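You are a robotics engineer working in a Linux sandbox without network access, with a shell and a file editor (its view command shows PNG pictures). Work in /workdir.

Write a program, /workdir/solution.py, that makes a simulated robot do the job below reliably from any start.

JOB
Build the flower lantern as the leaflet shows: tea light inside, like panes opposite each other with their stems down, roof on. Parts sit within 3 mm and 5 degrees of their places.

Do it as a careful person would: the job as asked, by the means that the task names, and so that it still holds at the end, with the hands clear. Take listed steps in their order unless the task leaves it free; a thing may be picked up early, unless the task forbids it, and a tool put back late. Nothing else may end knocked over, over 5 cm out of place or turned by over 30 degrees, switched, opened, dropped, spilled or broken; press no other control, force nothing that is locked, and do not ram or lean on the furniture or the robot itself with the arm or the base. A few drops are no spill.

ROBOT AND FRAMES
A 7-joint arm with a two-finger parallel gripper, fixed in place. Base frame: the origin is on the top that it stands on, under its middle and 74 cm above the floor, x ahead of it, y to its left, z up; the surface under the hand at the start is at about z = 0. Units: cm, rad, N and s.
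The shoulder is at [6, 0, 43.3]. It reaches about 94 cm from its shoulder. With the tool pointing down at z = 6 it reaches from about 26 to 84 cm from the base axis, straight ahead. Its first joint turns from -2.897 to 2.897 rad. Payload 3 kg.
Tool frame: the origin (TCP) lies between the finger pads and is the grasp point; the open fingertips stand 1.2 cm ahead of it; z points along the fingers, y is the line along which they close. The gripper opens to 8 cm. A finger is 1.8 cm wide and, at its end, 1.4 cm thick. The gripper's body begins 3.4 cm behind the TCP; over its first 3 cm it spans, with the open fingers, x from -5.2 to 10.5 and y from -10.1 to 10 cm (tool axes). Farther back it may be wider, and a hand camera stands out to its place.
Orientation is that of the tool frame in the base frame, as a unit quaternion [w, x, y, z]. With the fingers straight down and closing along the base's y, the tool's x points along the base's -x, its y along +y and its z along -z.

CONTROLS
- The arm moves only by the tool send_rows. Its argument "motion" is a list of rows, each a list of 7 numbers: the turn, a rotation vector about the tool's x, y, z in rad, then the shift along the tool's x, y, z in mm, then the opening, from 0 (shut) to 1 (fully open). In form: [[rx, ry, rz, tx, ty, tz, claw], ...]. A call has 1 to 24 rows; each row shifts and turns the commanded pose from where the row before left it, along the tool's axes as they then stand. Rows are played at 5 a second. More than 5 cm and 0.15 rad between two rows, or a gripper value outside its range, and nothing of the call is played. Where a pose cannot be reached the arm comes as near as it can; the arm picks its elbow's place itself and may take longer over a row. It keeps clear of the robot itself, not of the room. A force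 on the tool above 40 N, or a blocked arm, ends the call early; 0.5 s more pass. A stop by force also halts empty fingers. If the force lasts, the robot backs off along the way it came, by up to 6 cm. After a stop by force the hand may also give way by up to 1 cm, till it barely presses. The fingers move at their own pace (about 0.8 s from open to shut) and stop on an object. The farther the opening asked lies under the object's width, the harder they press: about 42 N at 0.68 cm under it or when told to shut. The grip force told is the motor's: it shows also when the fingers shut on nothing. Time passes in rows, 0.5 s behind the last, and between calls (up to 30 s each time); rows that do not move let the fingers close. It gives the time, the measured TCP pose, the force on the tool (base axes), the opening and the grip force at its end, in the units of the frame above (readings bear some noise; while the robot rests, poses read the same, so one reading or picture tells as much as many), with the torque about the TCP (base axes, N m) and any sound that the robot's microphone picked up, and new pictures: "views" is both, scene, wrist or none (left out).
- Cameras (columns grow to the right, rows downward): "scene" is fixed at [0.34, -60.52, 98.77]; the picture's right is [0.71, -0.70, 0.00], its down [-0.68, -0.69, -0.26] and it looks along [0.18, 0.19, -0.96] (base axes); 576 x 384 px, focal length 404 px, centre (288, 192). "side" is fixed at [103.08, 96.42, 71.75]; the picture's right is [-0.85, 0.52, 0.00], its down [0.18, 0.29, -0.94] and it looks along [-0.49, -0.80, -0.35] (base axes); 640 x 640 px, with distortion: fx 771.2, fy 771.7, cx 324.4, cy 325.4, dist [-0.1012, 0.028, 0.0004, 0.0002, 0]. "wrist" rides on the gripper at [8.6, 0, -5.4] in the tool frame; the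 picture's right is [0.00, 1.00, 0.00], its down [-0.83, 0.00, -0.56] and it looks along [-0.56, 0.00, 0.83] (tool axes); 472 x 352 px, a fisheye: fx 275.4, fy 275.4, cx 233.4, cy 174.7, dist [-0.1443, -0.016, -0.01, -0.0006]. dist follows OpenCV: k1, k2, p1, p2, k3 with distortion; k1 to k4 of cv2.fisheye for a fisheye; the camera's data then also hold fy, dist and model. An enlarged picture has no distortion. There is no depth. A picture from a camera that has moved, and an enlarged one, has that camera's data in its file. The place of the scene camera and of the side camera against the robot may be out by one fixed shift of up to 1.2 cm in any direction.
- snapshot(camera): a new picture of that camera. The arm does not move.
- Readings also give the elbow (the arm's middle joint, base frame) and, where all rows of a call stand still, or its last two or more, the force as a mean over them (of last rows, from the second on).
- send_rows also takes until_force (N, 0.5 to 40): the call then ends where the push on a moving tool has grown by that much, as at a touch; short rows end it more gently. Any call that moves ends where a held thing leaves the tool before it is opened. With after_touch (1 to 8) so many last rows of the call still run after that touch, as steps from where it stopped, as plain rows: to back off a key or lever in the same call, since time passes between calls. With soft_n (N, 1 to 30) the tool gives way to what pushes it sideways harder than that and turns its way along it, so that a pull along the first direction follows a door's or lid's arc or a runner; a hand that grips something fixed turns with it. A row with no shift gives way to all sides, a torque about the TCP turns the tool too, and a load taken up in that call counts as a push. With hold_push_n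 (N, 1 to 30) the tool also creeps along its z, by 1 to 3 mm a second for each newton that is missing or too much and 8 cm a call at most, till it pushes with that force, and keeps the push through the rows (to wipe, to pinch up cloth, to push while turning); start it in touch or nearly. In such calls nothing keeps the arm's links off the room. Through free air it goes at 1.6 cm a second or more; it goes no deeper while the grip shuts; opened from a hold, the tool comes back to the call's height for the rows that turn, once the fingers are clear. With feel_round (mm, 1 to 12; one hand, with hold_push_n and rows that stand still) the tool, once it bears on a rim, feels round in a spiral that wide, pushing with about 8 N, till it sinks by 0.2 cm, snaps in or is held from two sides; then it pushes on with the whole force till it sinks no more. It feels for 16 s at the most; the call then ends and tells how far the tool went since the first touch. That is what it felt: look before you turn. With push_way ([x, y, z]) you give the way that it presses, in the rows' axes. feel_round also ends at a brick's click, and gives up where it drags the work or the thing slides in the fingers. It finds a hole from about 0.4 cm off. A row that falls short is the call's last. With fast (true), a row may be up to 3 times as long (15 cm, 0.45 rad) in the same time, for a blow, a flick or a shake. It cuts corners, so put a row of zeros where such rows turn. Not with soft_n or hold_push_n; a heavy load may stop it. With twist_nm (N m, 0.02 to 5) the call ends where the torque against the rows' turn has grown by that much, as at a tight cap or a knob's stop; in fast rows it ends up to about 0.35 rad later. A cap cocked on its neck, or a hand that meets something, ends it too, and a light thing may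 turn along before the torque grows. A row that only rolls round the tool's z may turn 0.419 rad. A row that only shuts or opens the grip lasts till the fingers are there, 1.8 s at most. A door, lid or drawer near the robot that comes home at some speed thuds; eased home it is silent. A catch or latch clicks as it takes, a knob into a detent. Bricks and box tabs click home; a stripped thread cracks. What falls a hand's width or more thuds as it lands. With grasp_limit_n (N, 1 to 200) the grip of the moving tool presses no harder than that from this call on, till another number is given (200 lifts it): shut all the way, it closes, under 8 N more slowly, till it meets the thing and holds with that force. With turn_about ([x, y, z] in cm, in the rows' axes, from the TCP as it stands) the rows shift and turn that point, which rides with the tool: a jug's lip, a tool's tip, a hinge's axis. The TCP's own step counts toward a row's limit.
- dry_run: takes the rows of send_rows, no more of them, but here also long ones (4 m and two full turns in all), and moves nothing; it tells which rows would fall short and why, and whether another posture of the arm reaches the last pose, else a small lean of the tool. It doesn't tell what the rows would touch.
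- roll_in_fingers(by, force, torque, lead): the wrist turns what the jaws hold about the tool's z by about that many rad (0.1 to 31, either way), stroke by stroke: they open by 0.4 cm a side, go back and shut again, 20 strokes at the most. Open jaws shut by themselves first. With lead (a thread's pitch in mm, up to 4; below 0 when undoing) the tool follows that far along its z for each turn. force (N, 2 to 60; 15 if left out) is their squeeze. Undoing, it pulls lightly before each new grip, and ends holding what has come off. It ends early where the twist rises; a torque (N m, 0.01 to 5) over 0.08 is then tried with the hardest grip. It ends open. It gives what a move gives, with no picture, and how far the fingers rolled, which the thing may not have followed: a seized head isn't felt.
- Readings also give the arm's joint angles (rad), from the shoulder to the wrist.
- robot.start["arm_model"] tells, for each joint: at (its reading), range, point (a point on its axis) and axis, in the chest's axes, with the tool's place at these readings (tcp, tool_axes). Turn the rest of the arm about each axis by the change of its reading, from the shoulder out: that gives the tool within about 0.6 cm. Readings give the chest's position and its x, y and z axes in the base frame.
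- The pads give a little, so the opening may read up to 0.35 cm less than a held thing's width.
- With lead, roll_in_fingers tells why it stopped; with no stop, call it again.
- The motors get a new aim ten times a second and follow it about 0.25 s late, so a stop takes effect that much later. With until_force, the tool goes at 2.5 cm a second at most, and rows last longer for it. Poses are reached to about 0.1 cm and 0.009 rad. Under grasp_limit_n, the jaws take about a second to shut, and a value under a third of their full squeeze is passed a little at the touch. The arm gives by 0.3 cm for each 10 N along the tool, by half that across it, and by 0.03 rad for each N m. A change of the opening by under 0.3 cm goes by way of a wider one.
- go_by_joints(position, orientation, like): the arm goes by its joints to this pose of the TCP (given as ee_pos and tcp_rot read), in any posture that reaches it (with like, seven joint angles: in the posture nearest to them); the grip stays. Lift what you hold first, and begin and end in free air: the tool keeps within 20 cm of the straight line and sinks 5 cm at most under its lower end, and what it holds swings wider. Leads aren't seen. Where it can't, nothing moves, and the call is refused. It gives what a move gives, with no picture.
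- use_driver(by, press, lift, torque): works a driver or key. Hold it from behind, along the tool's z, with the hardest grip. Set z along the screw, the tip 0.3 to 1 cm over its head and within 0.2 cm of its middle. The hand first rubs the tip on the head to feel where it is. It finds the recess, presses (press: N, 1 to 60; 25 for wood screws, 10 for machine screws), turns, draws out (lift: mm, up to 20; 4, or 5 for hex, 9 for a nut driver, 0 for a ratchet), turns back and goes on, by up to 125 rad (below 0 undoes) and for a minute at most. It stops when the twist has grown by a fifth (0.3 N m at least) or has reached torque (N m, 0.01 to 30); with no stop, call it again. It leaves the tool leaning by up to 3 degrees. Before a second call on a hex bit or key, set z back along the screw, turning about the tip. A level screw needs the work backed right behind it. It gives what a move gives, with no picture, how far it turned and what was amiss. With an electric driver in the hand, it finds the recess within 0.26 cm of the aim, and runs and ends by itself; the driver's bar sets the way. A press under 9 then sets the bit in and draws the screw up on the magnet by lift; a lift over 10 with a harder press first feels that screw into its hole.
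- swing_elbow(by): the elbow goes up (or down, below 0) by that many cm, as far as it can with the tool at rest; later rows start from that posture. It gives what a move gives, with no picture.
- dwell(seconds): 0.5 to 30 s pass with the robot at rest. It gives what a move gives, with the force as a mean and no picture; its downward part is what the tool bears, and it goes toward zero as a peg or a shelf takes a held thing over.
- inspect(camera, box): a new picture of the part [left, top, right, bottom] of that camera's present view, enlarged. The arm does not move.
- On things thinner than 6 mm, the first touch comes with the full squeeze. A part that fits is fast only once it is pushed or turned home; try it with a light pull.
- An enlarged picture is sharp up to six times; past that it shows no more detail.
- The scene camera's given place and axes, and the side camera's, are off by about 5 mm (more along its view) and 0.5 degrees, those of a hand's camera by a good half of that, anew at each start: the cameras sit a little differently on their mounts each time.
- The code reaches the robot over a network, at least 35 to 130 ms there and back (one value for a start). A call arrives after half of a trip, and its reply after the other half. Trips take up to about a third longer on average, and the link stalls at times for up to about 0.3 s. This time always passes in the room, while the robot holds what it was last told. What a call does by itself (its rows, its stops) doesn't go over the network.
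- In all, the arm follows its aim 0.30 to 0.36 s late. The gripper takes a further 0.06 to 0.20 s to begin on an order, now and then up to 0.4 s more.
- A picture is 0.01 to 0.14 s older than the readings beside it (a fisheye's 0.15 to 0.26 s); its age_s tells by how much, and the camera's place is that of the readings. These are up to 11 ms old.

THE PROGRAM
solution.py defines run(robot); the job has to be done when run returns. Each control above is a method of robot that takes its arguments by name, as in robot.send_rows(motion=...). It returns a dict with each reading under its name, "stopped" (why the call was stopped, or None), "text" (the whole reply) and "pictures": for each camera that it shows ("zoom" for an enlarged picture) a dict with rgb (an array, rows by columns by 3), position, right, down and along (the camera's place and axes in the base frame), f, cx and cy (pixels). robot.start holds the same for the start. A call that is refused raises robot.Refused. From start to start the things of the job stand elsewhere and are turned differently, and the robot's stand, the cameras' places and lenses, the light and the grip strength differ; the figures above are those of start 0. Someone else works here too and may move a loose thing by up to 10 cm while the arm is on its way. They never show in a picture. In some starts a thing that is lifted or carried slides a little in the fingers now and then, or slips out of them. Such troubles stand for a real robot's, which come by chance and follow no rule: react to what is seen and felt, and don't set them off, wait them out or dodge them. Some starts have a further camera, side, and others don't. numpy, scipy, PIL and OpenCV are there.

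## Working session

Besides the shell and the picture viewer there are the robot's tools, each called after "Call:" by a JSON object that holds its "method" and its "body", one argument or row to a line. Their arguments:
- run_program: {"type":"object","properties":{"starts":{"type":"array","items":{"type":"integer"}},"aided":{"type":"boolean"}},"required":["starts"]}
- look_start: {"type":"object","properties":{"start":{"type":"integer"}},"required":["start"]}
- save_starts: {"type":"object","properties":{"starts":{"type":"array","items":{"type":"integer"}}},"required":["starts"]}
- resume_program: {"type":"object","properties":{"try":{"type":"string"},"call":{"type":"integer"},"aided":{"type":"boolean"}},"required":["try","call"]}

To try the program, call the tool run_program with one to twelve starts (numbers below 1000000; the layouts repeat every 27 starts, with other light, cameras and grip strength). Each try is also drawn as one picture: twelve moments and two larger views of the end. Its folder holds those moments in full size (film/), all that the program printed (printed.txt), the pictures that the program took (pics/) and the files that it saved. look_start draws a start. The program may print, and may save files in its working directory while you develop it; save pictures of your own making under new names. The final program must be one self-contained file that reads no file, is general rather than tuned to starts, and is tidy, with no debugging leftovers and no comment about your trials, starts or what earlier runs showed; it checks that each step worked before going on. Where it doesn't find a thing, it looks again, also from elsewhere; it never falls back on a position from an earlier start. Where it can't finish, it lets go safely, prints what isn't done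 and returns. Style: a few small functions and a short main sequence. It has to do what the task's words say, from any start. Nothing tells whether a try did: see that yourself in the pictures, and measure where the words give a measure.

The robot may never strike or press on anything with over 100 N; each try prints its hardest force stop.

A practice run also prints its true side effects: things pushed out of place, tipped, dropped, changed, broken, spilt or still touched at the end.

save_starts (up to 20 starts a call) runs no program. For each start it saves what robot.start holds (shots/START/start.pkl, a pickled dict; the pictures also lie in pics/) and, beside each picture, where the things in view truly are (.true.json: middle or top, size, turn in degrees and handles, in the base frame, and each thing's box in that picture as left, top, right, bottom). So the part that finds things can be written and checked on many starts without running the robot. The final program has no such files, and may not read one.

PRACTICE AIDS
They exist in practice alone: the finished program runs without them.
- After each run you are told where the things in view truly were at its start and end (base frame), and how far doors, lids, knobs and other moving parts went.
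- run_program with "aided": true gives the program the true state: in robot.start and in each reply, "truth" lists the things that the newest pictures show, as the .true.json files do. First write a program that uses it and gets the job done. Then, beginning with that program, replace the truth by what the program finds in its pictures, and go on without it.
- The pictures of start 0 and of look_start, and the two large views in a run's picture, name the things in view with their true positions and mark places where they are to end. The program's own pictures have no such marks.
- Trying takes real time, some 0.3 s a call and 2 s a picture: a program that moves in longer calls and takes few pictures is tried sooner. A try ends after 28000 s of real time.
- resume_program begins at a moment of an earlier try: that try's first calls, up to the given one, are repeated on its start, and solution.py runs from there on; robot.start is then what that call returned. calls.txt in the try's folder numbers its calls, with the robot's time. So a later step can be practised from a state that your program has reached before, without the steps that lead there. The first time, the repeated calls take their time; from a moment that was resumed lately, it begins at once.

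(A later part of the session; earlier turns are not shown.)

Call:
{"method": "run_program", "body": {
  "starts": [60983,64113,244722,743828,250021,206125,206699,315333,336895,235379,536485,659108],
  "aided": true
}}

```text
start 60983: the program ran to its end; ended at 483 s after 346 calls; force stops 0; side effects: none; picture: runs/024_start60983/film.png
truly, at the start (base frame, cm): slate lantern base middle [41.7, -29.4, 1.6], turned 106.0 degrees; battery tea light middle [41.9, -16.2, 1.9], turned -102.0 degrees; grooved post middle [27.8, -15.8, 7.2], turned 18.0 degrees; grooved post middle [26.0, -10.1, 7.2], turned 108.0 degrees; grooved post middle [33.5, -14.0, 7.2], turned 108.0 degrees; grooved post middle [31.7, -8.3, 7.2], turned -162.0 degrees; fern pane middle [62.0, -18.9, 6.1], turned -7.0 degrees; daisy pane middle [62.5, -14.6, 6.1], turned -7.0 degrees; fern pane middle [63.1, -10.2, 6.1], turned -7.0 degrees; daisy pane middle [63.7, -5.8, 6.1], turned -7.0 degrees; lantern roof middle [6.9, -25.3, 2.8], turned 5.0 degrees
truly, at the end (base frame, cm): slate lantern base middle [41.7, -29.4, 1.6], turned 106.0 degrees; battery tea light middle [41.8, -29.4, 4.5], turned -136.0 degrees; grooved post middle [44.6, -24.2, 7.1], turned -164.0 degrees; grooved post middle [47.0, -32.3, 7.1], turned 106.0 degrees; grooved post middle [38.9, -34.6, 7.1], turned 16.0 degrees; grooved post middle [36.5, -26.5, 7.1], turned -74.0 degrees; fern pane middle [42.9, -33.4, 7.9], turned 16.0 degrees; daisy pane middle [45.8, -28.3, 7.9], turned -74.0 degrees; fern pane middle [40.6, -25.4, 7.9], turned 16.0 degrees; daisy pane middle [37.7, -30.6, 7.9], turned -74.0 degrees; lantern roof middle [41.7, -29.4, 15.1], turned -164.0 degrees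; post holder middle [29.7, -12.1, 1.5], turned 18.0 degrees; pane holder middle [62.8, -12.4, 1.5], turned -7.0 degrees
Trouble: the leaflet isn't to be seen
The lantern is built.

start 64113: the program ran to its end; ended at 516 s after 327 calls; force stops 0; side effects: none; picture: runs/024_start64113/film.png
truly, at the start (base frame, cm): slate lantern base middle [36.5, -26.3, 1.6], turned -133.0 degrees; battery tea light middle [52.4, -19.0, 1.9], turned -130.0 degrees; grooved post middle [14.9, -21.1, 7.2], turned -9.0 degrees; grooved post middle [15.9, -15.2, 7.2], turned 81.0 degrees; grooved post middle [20.8, -22.0, 7.2], turned 81.0 degrees; grooved post middle [21.8, -16.1, 7.2], turned 171.0 degrees; fern pane middle [49.4, -42.5, 6.1], turned -48.0 degrees; daisy pane middle [52.6, -39.5, 6.1], turned -48.0 degrees; fern pane middle [55.9, -36.6, 6.1], turned -48.0 degrees; daisy pane middle [59.2, -33.6, 6.1], turned -48.0 degrees; lantern roof middle [26.5, 0.3, 2.8], turned -24.0 degrees; post holder middle [18.4, -18.6, 1.5], turned -9.0 degrees
truly, at the end (base frame, cm): slate lantern base middle [36.5, -26.3, 1.6], turned -133.0 degrees; battery tea light middle [36.5, -26.3, 4.5], turned -159.0 degrees; grooved post middle [36.3, -20.3, 7.1], turned -133.0 degrees; grooved post middle [30.6, -26.5, 7.1], turned -43.0 degrees; grooved post middle [42.5, -26.0, 7.1], turned 137.0 degrees; grooved post middle [36.8, -32.2, 7.1], turned 47.0 degrees; fern pane middle [39.3, -23.2, 7.9], turned -43.0 degrees; daisy pane middle [33.4, -23.4, 7.9], turned -133.0 degrees; fern pane middle [33.7, -29.4, 7.9], turned -43.0 degrees; daisy pane middle [39.6, -29.1, 7.9], turned 47.0 degrees; lantern roof middle [36.5, -26.3, 15.1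], turned -132.0 degrees; post holder middle [18.4, -18.6, 1.5], turned -9.0 degrees; pane holder middle [54.3, -38.0, 1.5], turned -48.0 degrees; lantern leaflet middle [61.9, -4.5, 13.3], turned -45.0 degrees
The lantern is built.

start 244722: the program ran to its end; ended at 455 s after 300 calls; force stops 0; side effects: none; picture: runs/024_start244722/film.png
truly, at the start (base frame, cm): slate lantern base middle [43.8, -15.2, 1.6], turned 69.0 degrees; battery tea light middle [61.5, -34.3, 1.9], turned 151.0 degrees; grooved post middle [18.6, -16.1, 7.2], turned 6.0 degrees; grooved post middle [18.0, -10.1, 7.2], turned 96.0 degrees; grooved post middle [24.6, -15.5, 7.2], turned 96.0 degrees; grooved post middle [24.0, -9.5, 7.2], turned -174.0 degrees; fern pane middle [62.7, -26.8, 6.1], turned -5.0 degrees; daisy pane middle [63.1, -22.4, 6.1], turned -5.0 degrees; fern pane middle [63.5, -18.0, 6.1], turned -5.0 degrees; daisy pane middle [63.9, -13.6, 6.1], turned -5.0 degrees; lantern roof middle [8.9, -29.1, 2.8], turned 28.0 degrees; lantern leaflet middle [44.2, 11.8, 13.3], turned -10.0 degrees; pane holder middle [63.3, -20.2, 1.5], turned -5.0 degrees; post holder middle [21.3, -12.8, 1.5], turned 6.0 degrees
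truly, at the end (base frame, cm): slate lantern base middle [43.8, -15.2, 1.6], turned 69.0 degrees; battery tea light middle [43.7, -15.2, 4.5], turned -180.0 degrees; grooved post middle [41.4, -9.7, 7.1], turned -111.0 degrees; grooved post middle [38.3, -17.5, 7.1], turned -21.0 degrees; grooved post middle [46.2, -20.6, 7.1], turned 69.0 degrees; grooved post middle [49.2, -12.8, 7.1], turned 159.0 degrees; fern pane middle [42.2, -19.1, 7.9], turned -21.0 degrees; daisy pane middle [47.7, -16.8, 7.9], turned 69.0 degrees; fern pane middle [45.2, -11.3, 7.9], turned -21.0 degrees; daisy pane middle [39.9, -13.6, 7.9], turned 69.0 degrees; lantern roof middle [43.8, -15.3, 15.1], turned 159.0 degrees; lantern leaflet middle [44.2, 11.8, 13.3], turned -10.0 degrees; pane holder middle [63.3, -20.2, 1.5], turned -5.0 degrees; post holder middle [21.3, -12.8, 1.5], turned 6.0 degrees
The lantern is built.

start 743828: the program ran to its end; ended at 621 s after 440 calls; force stops 0; side effects: none; picture: runs/024_start743828/film.png
truly, at the start (base frame, cm): slate lantern base middle [37.6, 8.9, 1.6], turned 177.0 degrees; battery tea light middle [51.8, 26.4, 1.9], turned -138.0 degrees; grooved post middle [18.1, 15.3, 7.2], turned -14.0 degrees; grooved post middle [19.6, 21.2, 7.2], turned 76.0 degrees; grooved post middle [24.0, 13.9, 7.2], turned 76.0 degrees; grooved post middle [25.4, 19.7, 7.2], turned 166.0 degrees; fern pane middle [66.9, 7.4, 6.1], turned 13.0 degrees; daisy pane middle [65.9, 11.6, 6.1], turned 13.0 degrees; fern pane middle [64.9, 15.9, 6.1], turned 13.0 degrees; daisy pane middle [63.9, 20.2, 6.1], turned 13.0 degrees; lantern roof middle [6.4, 32.4, 2.8], turned -6.0 degrees; pane holder middle [65.4, 13.8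, 1.5], turned 13.0 degrees; post holder middle [21.8, 17.5, 1.5], turned -14.0 degrees; lantern leaflet middle [39.8, 47.3, 13.3], turned 6.0 degrees
truly, at the end (base frame, cm): slate lantern base middle [37.6, 8.9, 1.6], turned 177.0 degrees; battery tea light middle [37.6, 9.0, 4.5], turned -92.0 degrees; grooved post middle [41.5, 4.5, 7.1], turned 87.0 degrees; grooved post middle [42.0, 12.9, 7.1], turned 177.0 degrees; grooved post middle [33.6, 13.4, 7.1], turned -93.0 degrees; grooved post middle [33.2, 5.0, 7.1], turned -4.0 degrees; fern pane middle [37.4, 4.7, 7.9], turned -3.0 degrees; daisy pane middle [33.5, 9.3, 7.9], turned -93.0 degrees; fern pane middle [37.9, 13.1, 7.9], turned -3.0 degrees; daisy pane middle [41.8, 8.8, 7.9], turned 87.0 degrees; lantern roof middle [37.6, 9.0, 15.1], turned -4.0 degrees; post holder middle [21.8, 17.5, 1.5], turned -14.0 degrees; pane holder middle [65.4, 13.8, 1.5], turned 13.0 degrees; lantern leaflet middle [39.8, 47.3, 13.3], turned 6.0 degrees
Trouble: the post slid in the fingers and was set back
Trouble: the post slid in the fingers and was set back
The lantern is built.

start 250021: the program ran to its end; ended at 490 s after 348 calls; force stops 0; side effects: none; picture: runs/024_start250021/film.png
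truly, at the start (base frame, cm): slate lantern base middle [36.9, -35.5, 1.6], turned 177.0 degrees; battery tea light middle [40.4, -20.4, 1.9], turned -174.0 degrees; grooved post middle [19.1, -13.2, 7.2], turned -27.0 degrees; grooved post middle [21.8, -7.8, 7.2], turned 63.0 degrees; grooved post middle [24.4, -15.9, 7.2], turned 63.0 degrees; grooved post middle [27.1, -10.6, 7.2], turned 153.0 degrees; fern pane middle [68.6, -18.2, 6.1], turned 33.0 degrees; daisy pane middle [66.2, -14.5, 6.1], turned 33.0 degrees; fern pane middle [63.8, -10.9, 6.1], turned 33.0 degrees; daisy pane middle [61.4, -7.2, 6.1], turned 33.0 degrees; lantern roof middle [8.0, -25.8, 2.8], turned -1.0 degrees; pane holder middle [65.0, -12.7, 1.5], turned 33.0 degrees; post holder middle [23.1, -11.9, 1.5], turned -27.0 degrees; lantern leaflet middle [42.0, 13.3, 13.3], turned -5.0 degrees
truly, at the end (base frame, cm): slate lantern base middle [36.9, -35.5, 1.6], turned 177.0 degrees; battery tea light middle [36.9, -35.5, 4.5], turned -165.0 degrees; grooved post middle [40.9, -40.0, 7.1], turned 86.0 degrees; grooved post middle [33.0, -31.1, 7.1], turned -93.0 degrees; grooved post middle [41.4, -31.6, 7.1], turned 176.0 degrees; grooved post middle [32.5, -39.4, 7.1], turned -3.0 degrees; fern pane middle [36.7, -39.7, 7.9], turned -3.0 degrees; daisy pane middle [41.1, -35.8, 7.9], turned 87.0 degrees; fern pane middle [37.2, -31.3, 7.9], turned -3.0 degrees; daisy pane middle [32.7, -35.2, 7.9], turned -93.0 degrees; lantern roof middle [36.9, -35.6, 15.1], turned 177.0 degrees; post holder middle [23.1, -11.9, 1.5], turned -27.0 degrees; pane holder middle [65.0, -12.7, 1.5], turned 33.0 degrees
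The lantern is built.

start 206125: the program ran to its end; ended at 571 s after 397 calls; force stops 0; side effects: none; picture: runs/024_start206125/film.png
truly, at the start (base frame, cm): slate lantern base middle [51.9, -5.8, 1.6], turned 31.0 degrees; battery tea light middle [68.0, -2.2, 1.9], turned 71.0 degrees; grooved post middle [39.1, -30.2, 7.2], turned 25.0 degrees; grooved post middle [36.5, -24.7, 7.2], turned 115.0 degrees; grooved post middle [44.5, -27.6, 7.2], turned 115.0 degrees; grooved post middle [42.0, -22.2, 7.2], turned -155.0 degrees; fern pane middle [60.2, 10.7, 6.1], turned 44.0 degrees; daisy pane middle [57.2, 13.8, 6.1], turned 44.0 degrees; fern pane middle [54.1, 17.0, 6.1], turned 44.0 degrees; daisy pane middle [51.1, 20.2, 6.1], turned 44.0 degrees; lantern roof middle [12.8, -23.4, 2.8], turned 36.0 degrees; post holder middle [40.5, -26.2, 1.5], turned 25.0 degrees
truly, at the end (base frame, cm): slate lantern base middle [51.9, -5.8, 1.6], turned 31.0 degrees; battery tea light middle [51.9, -5.8, 4.5], turned 70.0 degrees; grooved post middle [53.3, -0.1, 7.1], turned -149.0 degrees; grooved post middle [46.1, -4.4, 7.1], turned -59.0 degrees; grooved post middle [57.6, -7.3, 7.1], turned 121.0 degrees; grooved post middle [50.4, -11.6, 7.1], turned 31.0 degrees; fern pane middle [54.1, -9.4, 7.9], turned 31.0 degrees; daisy pane middle [55.5, -3.7, 7.9], turned 121.0 degrees; fern pane middle [49.7, -2.2, 7.9], turned 31.0 degrees; daisy pane middle [48.2, -7.9, 7.9], turned -59.0 degrees; lantern roof middle [51.8, -5.9, 15.1], turned -149.0 degrees; pane holder middle [55.6, 15.4, 1.5], turned 44.0 degrees; post holder middle [40.5, -26.2, 1.5], turned 25.0 degrees; lantern leaflet middle [29.8, 25.3, 13.3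], turned 50.0 degrees
Trouble: the leaflet isn't to be seen
Trouble: the post has slipped out
The lantern is built.

start 206699: the program ran to its end; ended at 599 s after 405 calls; force stops 0; side effects: none; picture: runs/024_start206699/film.png
truly, at the start (base frame, cm): slate lantern base middle [23.5, -44.2, 1.6], turned -17.0 degrees; battery tea light middle [20.9, -80.7, 1.9], turned 48.0 degrees; grooved post middle [14.4, -22.4, 7.2], turned -102.0 degrees; grooved post middle [20.2, -23.6, 7.2], turned -12.0 degrees; grooved post middle [13.2, -28.3, 7.2], turned -12.0 degrees; grooved post middle [19.0, -29.5, 7.2], turned 78.0 degrees; fern pane middle [7.0, -62.6, 6.1], turned -94.0 degrees; daisy pane middle [11.4, -62.9, 6.1], turned -94.0 degrees; fern pane middle [15.8, -63.2, 6.1], turned -94.0 degrees; daisy pane middle [20.2, -63.5, 6.1], turned -94.0 degrees; lantern roof middle [24.8, -10.8, 2.8], turned -81.0 degrees; lantern leaflet middle [53.6, -46.1, 13.3], turned -98.0 degrees; post holder middle [16.7, -25.9, 1.5], turned -102.0 degrees
truly, at the end (base frame, cm): slate lantern base middle [23.5, -44.2, 1.6], turned -17.0 degrees; battery tea light middle [23.5, -44.1, 4.5], turned 38.0 degrees; grooved post middle [20.7, -39.0, 7.1], turned -107.0 degrees; grooved post middle [18.3, -47.0, 7.1], turned -17.0 degrees; grooved post middle [28.7, -41.4, 7.1], turned 163.0 degrees; grooved post middle [26.3, -49.5, 7.1], turned 73.0 degrees; fern pane middle [24.7, -40.2, 7.9], turned -17.0 degrees; daisy pane middle [19.5, -43.0, 7.9], turned -107.0 degrees; fern pane middle [22.3, -48.2, 7.9], turned 163.0 degrees; daisy pane middle [27.5, -45.5, 7.9], turned -107.0 degrees; lantern roof middle [23.6, -44.2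, 15.1], turned -17.0 degrees; post holder middle [16.7, -25.9, 1.5], turned -102.0 degrees; pane holder middle [13.6, -63.1, 1.5], turned -94.0 degrees; lantern leaflet middle [53.6, -46.1, 13.3], turned -98.0 degrees
Trouble: the tea light has slipped out
Trouble: the arm was stopped on its way (the held thing left the tool; the commanded pose is now the measured one)
The lantern is built.

start 315333: the program ran to its end; ended at 442 s after 293 calls; force stops 0; side effects: none; picture: runs/024_start315333/film.png
truly, at the start (base frame, cm): slate lantern base middle [20.1, -41.1, 1.6], turned -77.0 degrees; battery tea light middle [33.1, -41.4, 1.9], turned 162.0 degrees; grooved post middle [24.5, -19.2, 7.2], turned -100.0 degrees; grooved post middle [30.4, -20.3, 7.2], turned -10.0 degrees; grooved post middle [23.4, -25.1, 7.2], turned -10.0 degrees; grooved post middle [29.3, -26.2, 7.2], turned 80.0 degrees; fern pane middle [22.0, -65.1, 6.1], turned -76.0 degrees; daisy pane middle [26.3, -64.0, 6.1], turned -76.0 degrees; fern pane middle [30.5, -62.9, 6.1], turned -76.0 degrees; daisy pane middle [34.8, -61.8, 6.1], turned -76.0 degrees; lantern roof middle [25.3, -3.8, 2.8], turned -67.0 degrees; lantern leaflet middle [54.0, -40.2, 13.3], turned -84.0 degrees; post holder middle [26.9, -22.7, 1.5], turned -100.0 degrees
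truly, at the end (base frame, cm): slate lantern base middle [20.1, -41.1, 1.6], turned -77.0 degrees; battery tea light middle [20.2, -41.1, 4.5], turned 139.0 degrees; grooved post middle [23.2, -36.1, 7.1], turned -167.0 degrees; grooved post middle [15.1, -37.9, 7.1], turned -77.0 degrees; grooved post middle [17.0, -46.1, 7.1], turned 13.0 degrees; grooved post middle [25.2, -44.3, 7.1], turned 103.0 degrees; fern pane middle [19.2, -37.0, 7.9], turned 13.0 degrees; daisy pane middle [16.0, -42.1, 7.9], turned -77.0 degrees; fern pane middle [21.1, -45.2, 7.9], turned 13.0 degrees; daisy pane middle [24.2, -40.2, 7.9], turned -77.0 degrees; lantern roof middle [20.0, -41.2, 15.1], turned 103.0 degrees; post holder middle [26.9, -22.7, 1.5], turned -100.0 degrees; pane holder middle [28.4, -63.5, 1.5], turned -76.0 degrees; lantern leaflet middle [54.0, -40.2, 13.3], turned -84.0 degrees
The lantern is built.

start 336895: the program ran to its end; ended at 516 s after 343 calls; force stops 0; side effects: none; picture: runs/024_start336895/film.png
truly, at the start (base frame, cm): slate lantern base middle [43.7, -14.8, 1.6], turned -14.0 degrees; battery tea light middle [80.1, -27.1, 1.9], turned 164.0 degrees; grooved post middle [29.4, -0.8, 7.2], turned -29.0 degrees; grooved post middle [32.3, 4.4, 7.2], turned 61.0 degrees; grooved post middle [34.7, -3.7, 7.2], turned 61.0 degrees; grooved post middle [37.6, 1.6, 7.2], turned 151.0 degrees; fern pane middle [50.0, -42.3, 6.1], turned -10.0 degrees; daisy pane middle [50.8, -38.0, 6.1], turned -10.0 degrees; fern pane middle [51.6, -33.6, 6.1], turned -10.0 degrees; daisy pane middle [52.3, -29.3, 6.1], turned -10.0 degrees; lantern roof middle [22.4, 11.5, 2.8], turned -38.0 degrees; pane holder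 middle [51.2, -35.8, 1.5], turned -10.0 degrees; post holder middle [33.5, 0.4, 1.5], turned -29.0 degrees
truly, at the end (base frame, cm): slate lantern base middle [43.7, -14.8, 1.6], turned -14.0 degrees; battery tea light middle [43.7, -14.8, 4.5], turned -149.0 degrees; grooved post middle [40.6, -9.7, 7.1], turned -104.0 degrees; grooved post middle [38.6, -17.9, 7.1], turned -14.0 degrees; grooved post middle [48.8, -11.8, 7.1], turned 166.0 degrees; grooved post middle [46.8, -19.9, 7.1], turned 76.0 degrees; fern pane middle [42.7, -18.9, 7.9], turned -14.0 degrees; daisy pane middle [47.8, -15.8, 7.9], turned 76.0 degrees; fern pane middle [44.7, -10.8, 7.9], turned -13.0 degrees; daisy pane middle [39.7, -13.9, 7.9], turned 76.0 degrees; lantern roof middle [43.7, -14.8, 15.1], turned 166.0 degrees; post holder middle [33.5, 0.4, 1.5], turned -29.0 degrees; pane holder middle [51.2, -35.8, 1.5], turned -10.0 degrees; lantern leaflet middle [61.3, 8.8, 13.3], turned -65.0 degrees
The lantern is built.

start 235379: the program ran to its end; ended at 530 s after 371 calls; force stops 0; side effects: none; picture: runs/024_start235379/film.png
truly, at the start (base frame, cm): slate lantern base middle [42.7, -22.2, 1.6], turned 174.0 degrees; battery tea light middle [85.1, -15.5, 1.9], turned -13.0 degrees; grooved post middle [23.1, -23.5, 7.2], turned -3.0 degrees; grooved post middle [23.5, -17.5, 7.2], turned 87.0 degrees; grooved post middle [29.1, -23.9, 7.2], turned 87.0 degrees; grooved post middle [29.5, -17.9, 7.2], turned 177.0 degrees; fern pane middle [57.0, -33.5, 6.1], turned -4.0 degrees; daisy pane middle [57.3, -29.2, 6.1], turned -4.0 degrees; fern pane middle [57.6, -24.8, 6.1], turned -4.0 degrees; daisy pane middle [58.0, -20.4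, 6.1], turned -4.0 degrees; lantern roof middle [11.0, -23.8, 2.8], turned 13.0 degrees; post holder middle [26.3, -20.7, 1.5], turned -3.0 degrees
truly, at the end (base frame, cm): slate lantern base middle [42.7, -22.2, 1.6], turned 174.0 degrees; battery tea light middle [42.7, -22.1, 4.5], turned -79.0 degrees; grooved post middle [47.4, -18.5, 7.1], turned 174.0 degrees; grooved post middle [39.0, -17.6, 7.1], turned -96.0 degrees; grooved post middle [46.5, -26.8, 7.1], turned 84.0 degrees; grooved post middle [38.1, -25.9, 7.1], turned -7.0 degrees; fern pane middle [42.2, -26.4, 7.9], turned -6.0 degrees; daisy pane middle [46.9, -22.7, 7.9], turned -96.0 degrees; fern pane middle [43.2, -18.1, 7.9], turned -6.0 degrees; daisy pane middle [38.6, -21.8, 7.9], turned -96.0 degrees; lantern roof middle [42.7, -22.2, 15.1], turned -96.0 degrees; pane holder middle [57.5, -27.0, 1.5], turned -4.0 degrees; post holder middle [26.3, -20.7, 1.5], turned -3.0 degrees; lantern leaflet middle [42.0, 9.9, 13.3], turned 13.0 degrees
The lantern is built.

start 536485: the program ran to its end; ended at 459 s after 302 calls; force stops 0; side effects: none; picture: runs/024_start536485/film.png
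truly, at the start (base frame, cm): slate lantern base middle [39.7, -25.2, 1.6], turned -98.0 degrees; battery tea light middle [52.6, -40.3, 1.9], turned -127.0 degrees; grooved post middle [19.1, -21.8, 7.2], turned -1.0 degrees; grooved post middle [19.2, -15.8, 7.2], turned 89.0 degrees; grooved post middle [25.1, -21.9, 7.2], turned 89.0 degrees; grooved post middle [25.2, -15.9, 7.2], turned 179.0 degrees; fern pane middle [60.7, -19.0, 6.1], turned -25.0 degrees; daisy pane middle [62.5, -15.0, 6.1], turned -25.0 degrees; fern pane middle [64.4, -11.0, 6.1], turned -25.0 degrees; daisy pane middle [66.2, -7.0, 6.1], turned -25.0 degrees; lantern roof middle [6.5, -27.7, 2.8], turned -36.0 degrees; pane holder middle [63.5, -13.0, 1.5], turned -25.0 degrees; lantern leaflet middle [37.0, 10.2, 13.3], turned 1.0 degrees; post holder middle [22.2, -18.9, 1.5], turned -1.0 degrees
truly, at the end (base frame, cm): slate lantern base middle [39.7, -25.2, 1.6], turned -98.0 degrees; battery tea light middle [39.7, -25.2, 4.5], turned -108.0 degrees; grooved post middle [44.4, -21.6, 7.1], turned 172.0 degrees; grooved post middle [36.0, -20.5, 7.1], turned -98.0 degrees; grooved post middle [43.3, -29.9, 7.1], turned 82.0 degrees; grooved post middle [34.9, -28.8, 7.1], turned -7.0 degrees; fern pane middle [40.2, -21.0, 7.9], turned -7.0 degrees; daisy pane middle [35.5, -24.6, 7.9], turned -98.0 degrees; fern pane middle [39.2, -29.3, 7.9], turned -8.0 degrees; daisy pane middle [43.8, -25.7, 7.9], turned -98.0 degrees; lantern roof middle [39.7, -25.1, 15.1], turned 83.0 degrees; post holder middle [22.2, -18.9, 1.5], turned -1.0 degrees; pane holder middle [63.5, -13.0, 1.5], turned -25.0 degrees; lantern leaflet middle [37.0, 10.2, 13.3], turned 1.0 degrees
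The lantern is built.

start 659108: the program ran to its end; ended at 562 s after 416 calls; force stops 0; side effects: none; picture: runs/024_start659108/film.png
truly, at the start (base frame, cm): slate lantern base middle [42.9, -5.6, 1.6], turned 91.0 degrees; battery tea light middle [59.6, -14.3, 1.9], turned 38.0 degrees; grooved post middle [26.1, -19.8, 7.2], turned 30.0 degrees; grooved post middle [23.2, -14.6, 7.2], turned 120.0 degrees; grooved post middle [31.3, -16.9, 7.2], turned 120.0 degrees; grooved post middle [28.4, -11.7, 7.2], turned -150.0 degrees; fern pane middle [64.7, 6.6, 6.1], turned 34.0 degrees; daisy pane middle [62.2, 10.3, 6.1], turned 34.0 degrees; fern pane middle [59.8, 13.9, 6.1], turned 34.0 degrees; daisy pane middle [57.3, 17.6, 6.1], turned 34.0 degrees; lantern roof middle [16.9, -31.3, 2.8], turned 73.0 degrees; lantern leaflet middle [35.9, 22.9, 13.3], turned 34.0 degrees; pane holder middle [61.0, 12.1, 1.5], turned 34.0 degrees
truly, at the end (base frame, cm): slate lantern base middle [42.9, -5.6, 1.6], turned 91.0 degrees; battery tea light middle [42.9, -5.7, 4.5], turned 83.0 degrees; grooved post middle [48.1, -29.5, 0.9], turned 36.0 degrees; grooved post middle [23.2, -14.6, 7.2], turned 120.0 degrees; grooved post middle [47.1, -9.8, 7.1], turned 91.0 degrees; grooved post middle [28.4, -11.7, 7.2], turned -150.0 degrees; fern pane middle [64.7, 6.6, 6.1], turned 34.0 degrees; daisy pane middle [62.2, 10.3, 6.1], turned 34.0 degrees; fern pane middle [59.8, 13.9, 6.1], turned 34.0 degrees; daisy pane middle [57.3, 17.6, 6.1], turned 34.0 degrees; lantern roof middle [16.9, -31.3, 2.8], turned 73.0 degrees; post holder middle [27.2, -15.8, 1.5], turned 30.0 degrees; lantern leaflet middle [35.9, 22.9, 13.3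], turned 34.0 degrees; pane holder middle [61.0, 12.1, 1.5], turned 34.0 degrees
Trouble: the arm was stopped on its way (the held thing left the tool; the commanded pose is now the measured one)
Trouble: the post isn't seen in its seat
Trouble: the post isn't seen in its seat
Trouble: the post isn't seen in its seat
Trouble: the post isn't seen in its seat
Trouble: the post isn't seen in its seat
Trouble: the post isn't seen in its seat
Trouble: the post isn't seen in its seat
Not finished, as the post isn't in its place. Still to set in: post, post, post, fern pane, fern pane, daisy pane, daisy pane, roof
```

```bash
cd /workdir; python3 dev/sum.py runs/024_* | grep -E 'FALSE|miss' | cut -c1-160; for r in runs/01[4-9]_* runs/02[0-4]_*; do [ -f $r/log.txt ] && awk -v r=$r '/^PLAN_GRIP/{k=$2" "$3} /left the tool/&&!/^Trouble/{print r, k, $1,$2,$3,$4,$5,$6}' $r/log.txt; done | cut -c6-
```

```text
miss 024_start206125 confirm leaflet 0.53 pic 14 f 275
FALSE+ 024_start206125 confirm roof 0.87 pic 18 [-1.02 -0.47  0.18] -0.1
miss 024_start206699 take_stock post 0.24 pic 44 f 545
miss 024_start60983 confirm leaflet 0.46 pic 13 f 275
miss 024_start659108 confirm roof 0.47 pic 102 f 275
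FALSE+ 024_start743828 see_held post 0.93 pic 64 [ 0.09 -0.07 -0.36] -0.7
014_start10 roof h 312 go_b 451.8 [32.88, 1.24, 26.26]
015_start20 post h 168 send 226.2 [29.12, -23.9, 15.59]
019_start30001 roof h 437 go_b 640.3 [23.48, -33.93, 18.43]
020_start41503 fern pane 224 go_b 318.1 [44.22, -33.48, 31.16]
020_start46512 daisy pane 278 send 403.3 [12.89, 58.78, 13.63]
022_start55107 post h 179 send 244.3 [23.38, -25.03, 15.67]
022_start55107 fern pane 339 send 472.9 [21.08, -65.58, 14.57]
023_start182195 post h 334 go_b 450.5 [47.23, -15.71, 45.46]
024_start206125 post h 162 send 213.7 [38.99, -30.15, 15.56]
024_start206699 tea light 120 go_b 155.8 [26.63, -27.43, 24.5]
024_start659108 post h 104 go_b 144.8 [40.51, -24.48, 20.4]
```

```bash
cd /workdir && grep -B12 -m1 'left the tool' runs/024_start659108/log.txt | cut -c1-170; for r in 60983 206125; do sed -n '1,/^Trouble/p' runs/024_start$r/log.txt | grep -E 'leaflet' | grep -vE 'NO 0\.[0-3]' | cut -c1-150; echo; done
```

```text
   92 go_b 129.9 [26.07, -19.8, 19.6] F [ 0.2 -0.5  0.3] T [-0.02, 0.0, 0.02] w 3.48 0.1 q [-1.34  0.25  0.67  2.56  2.76 -0.41 -2.42] dq 0.07  
   93 go_b 131.2 [26.07, -19.86, 15.59] F [-0.2  0.5  0.2] T [0.01, -0.01, -0.02] w 3.48 0.0 q [-1.16  0.35  0.52  2.56  2.59 -0.32 -2.22] dq 0.02  
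   94 send 132.3 [26.08, -19.87, 15.61] F [ 0.3 -0.1  1. ] T [-0.01, -0.01, 0.03] w 3.48 0.1  
LOC clasp post ok 0.95 pic [27] f529 [ 26.1 -19.9   7.2] d [-0.03 -0.09 -0.  ] [ 0.    -0.001 -0.001] ERR [ 0.   -0.11 -0.05] yaw -0.6 tilt 0
   96 send 133.6 [26.07, -19.86, 14.91] F [ 0.1 -1.  -0.2] T [0.01, -0.01, 0.01] w 3.48 0.1  
   97 send 136.1 [26.08, -19.91, 11.2] F [-0.1 -0.1 -0.4] T [0.01, 0.02, -0.01] w 3.48 0.0  
   98 send 137.9 [26.08, -19.89, 11.18] F [ 0.1 -0.2 -0.1] T [0.0, 0.01, 0.0] w 1.79 28.5  
   99 send 140.2 [26.09, -19.89, 15.58] F [0.1 0.  0.1] T [-0.02, 0.0, 0.01] w 1.79 29.3  
LOC see_held post ok 0.94 pic [28] f320 [ 26.1 -19.9  11.6] d [0.03 0.06 0.01] [ 0.009 -0.006  0.   ] ERR [-0.01 -0.12  0.06] yaw 0.4 tilt 0
   101 go_by_joints REFUSED it found no way there; nothing moved [ 40.1 -24.7  20.2] from [-1.16  0.35  0.53  2.57  2.54 -0.32 -2.16] to [-0.68  0.17  0.25  2.61  1.67 -0
   102 go_b 142.2 [31.98, -24.72, 17.11] F [ 0.2 -0.8  0.1] T [-0.02, 0.02, -0.05] w 1.79 28.8 q [-0.92  0.27  0.38  2.56  2.22 -0.17 -2.18] dq 0.12  
   103 go_b 143.8 [40.14, -24.7, 20.22] F [ 0.3 -0.5 -1. ] T [-0.02, 0.02, -0.02] w 0.01 22.1 q [-0.65  0.17  0.21  2.62  1.65  0.01 -1.94] dq 0.04  {'heard': 'thud'}
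   104 go_b 144.8 [40.51, -24.48, 20.4] F [-0.5  0.3  0.7] T [0.03, -0.01, -0.03] w 0.01 23.0 q [-0.64  0.17  0.22  2.61  1.68  0.01 -1.99] dq 0.89 the held thing left th
LOC confirm leaflet NO 0.47 pic [5] f275 [ 19.5 -10.5  13.2] d [0. 0. 0.] [0. 0. 0.] 
LOC confirm leaflet NO 0.46 pic [13] f275 [37.  15.5 13.2] d [-0. -0.  0.] [ 0.  0. -0.] ERR [-0.1  -0.5  -0.05] yaw -0.5 tilt 0
LOC confirm leaflet NO 0.50 pic [13] f275 [16.5 -6.  13.2] d [0. 0. 0.] [0. 0. 0.] ERR [-20.6  -22.    -0.05] yaw -91.3 tilt 0
Trouble: the leaflet isn't to be seen

LOC confirm leaflet NO 0.42 pic [8] f275 [21.5 -5.5 13.2] d [0. 0. 0.] [0. 0. 0.] ERR [ -8.3  -30.8   -0.05] yaw -140.7 tilt 0
LOC confirm leaflet NO 0.57 pic [8] f275 [23.5 15.5 13.2] d [0. 0. 0.] [ 0.  0. -0.] ERR [-6.3  -9.8  -0.05] yaw 13.0 tilt 0
LOC confirm leaflet NO 0.53 pic [14] f275 [30.  25.  13.2] d [0. 0. 0.] [0. 0. 0.] ERR [ 0.2  -0.3  -0.05] yaw 1.6 tilt 0
Trouble: the leaflet isn't to be seen
```

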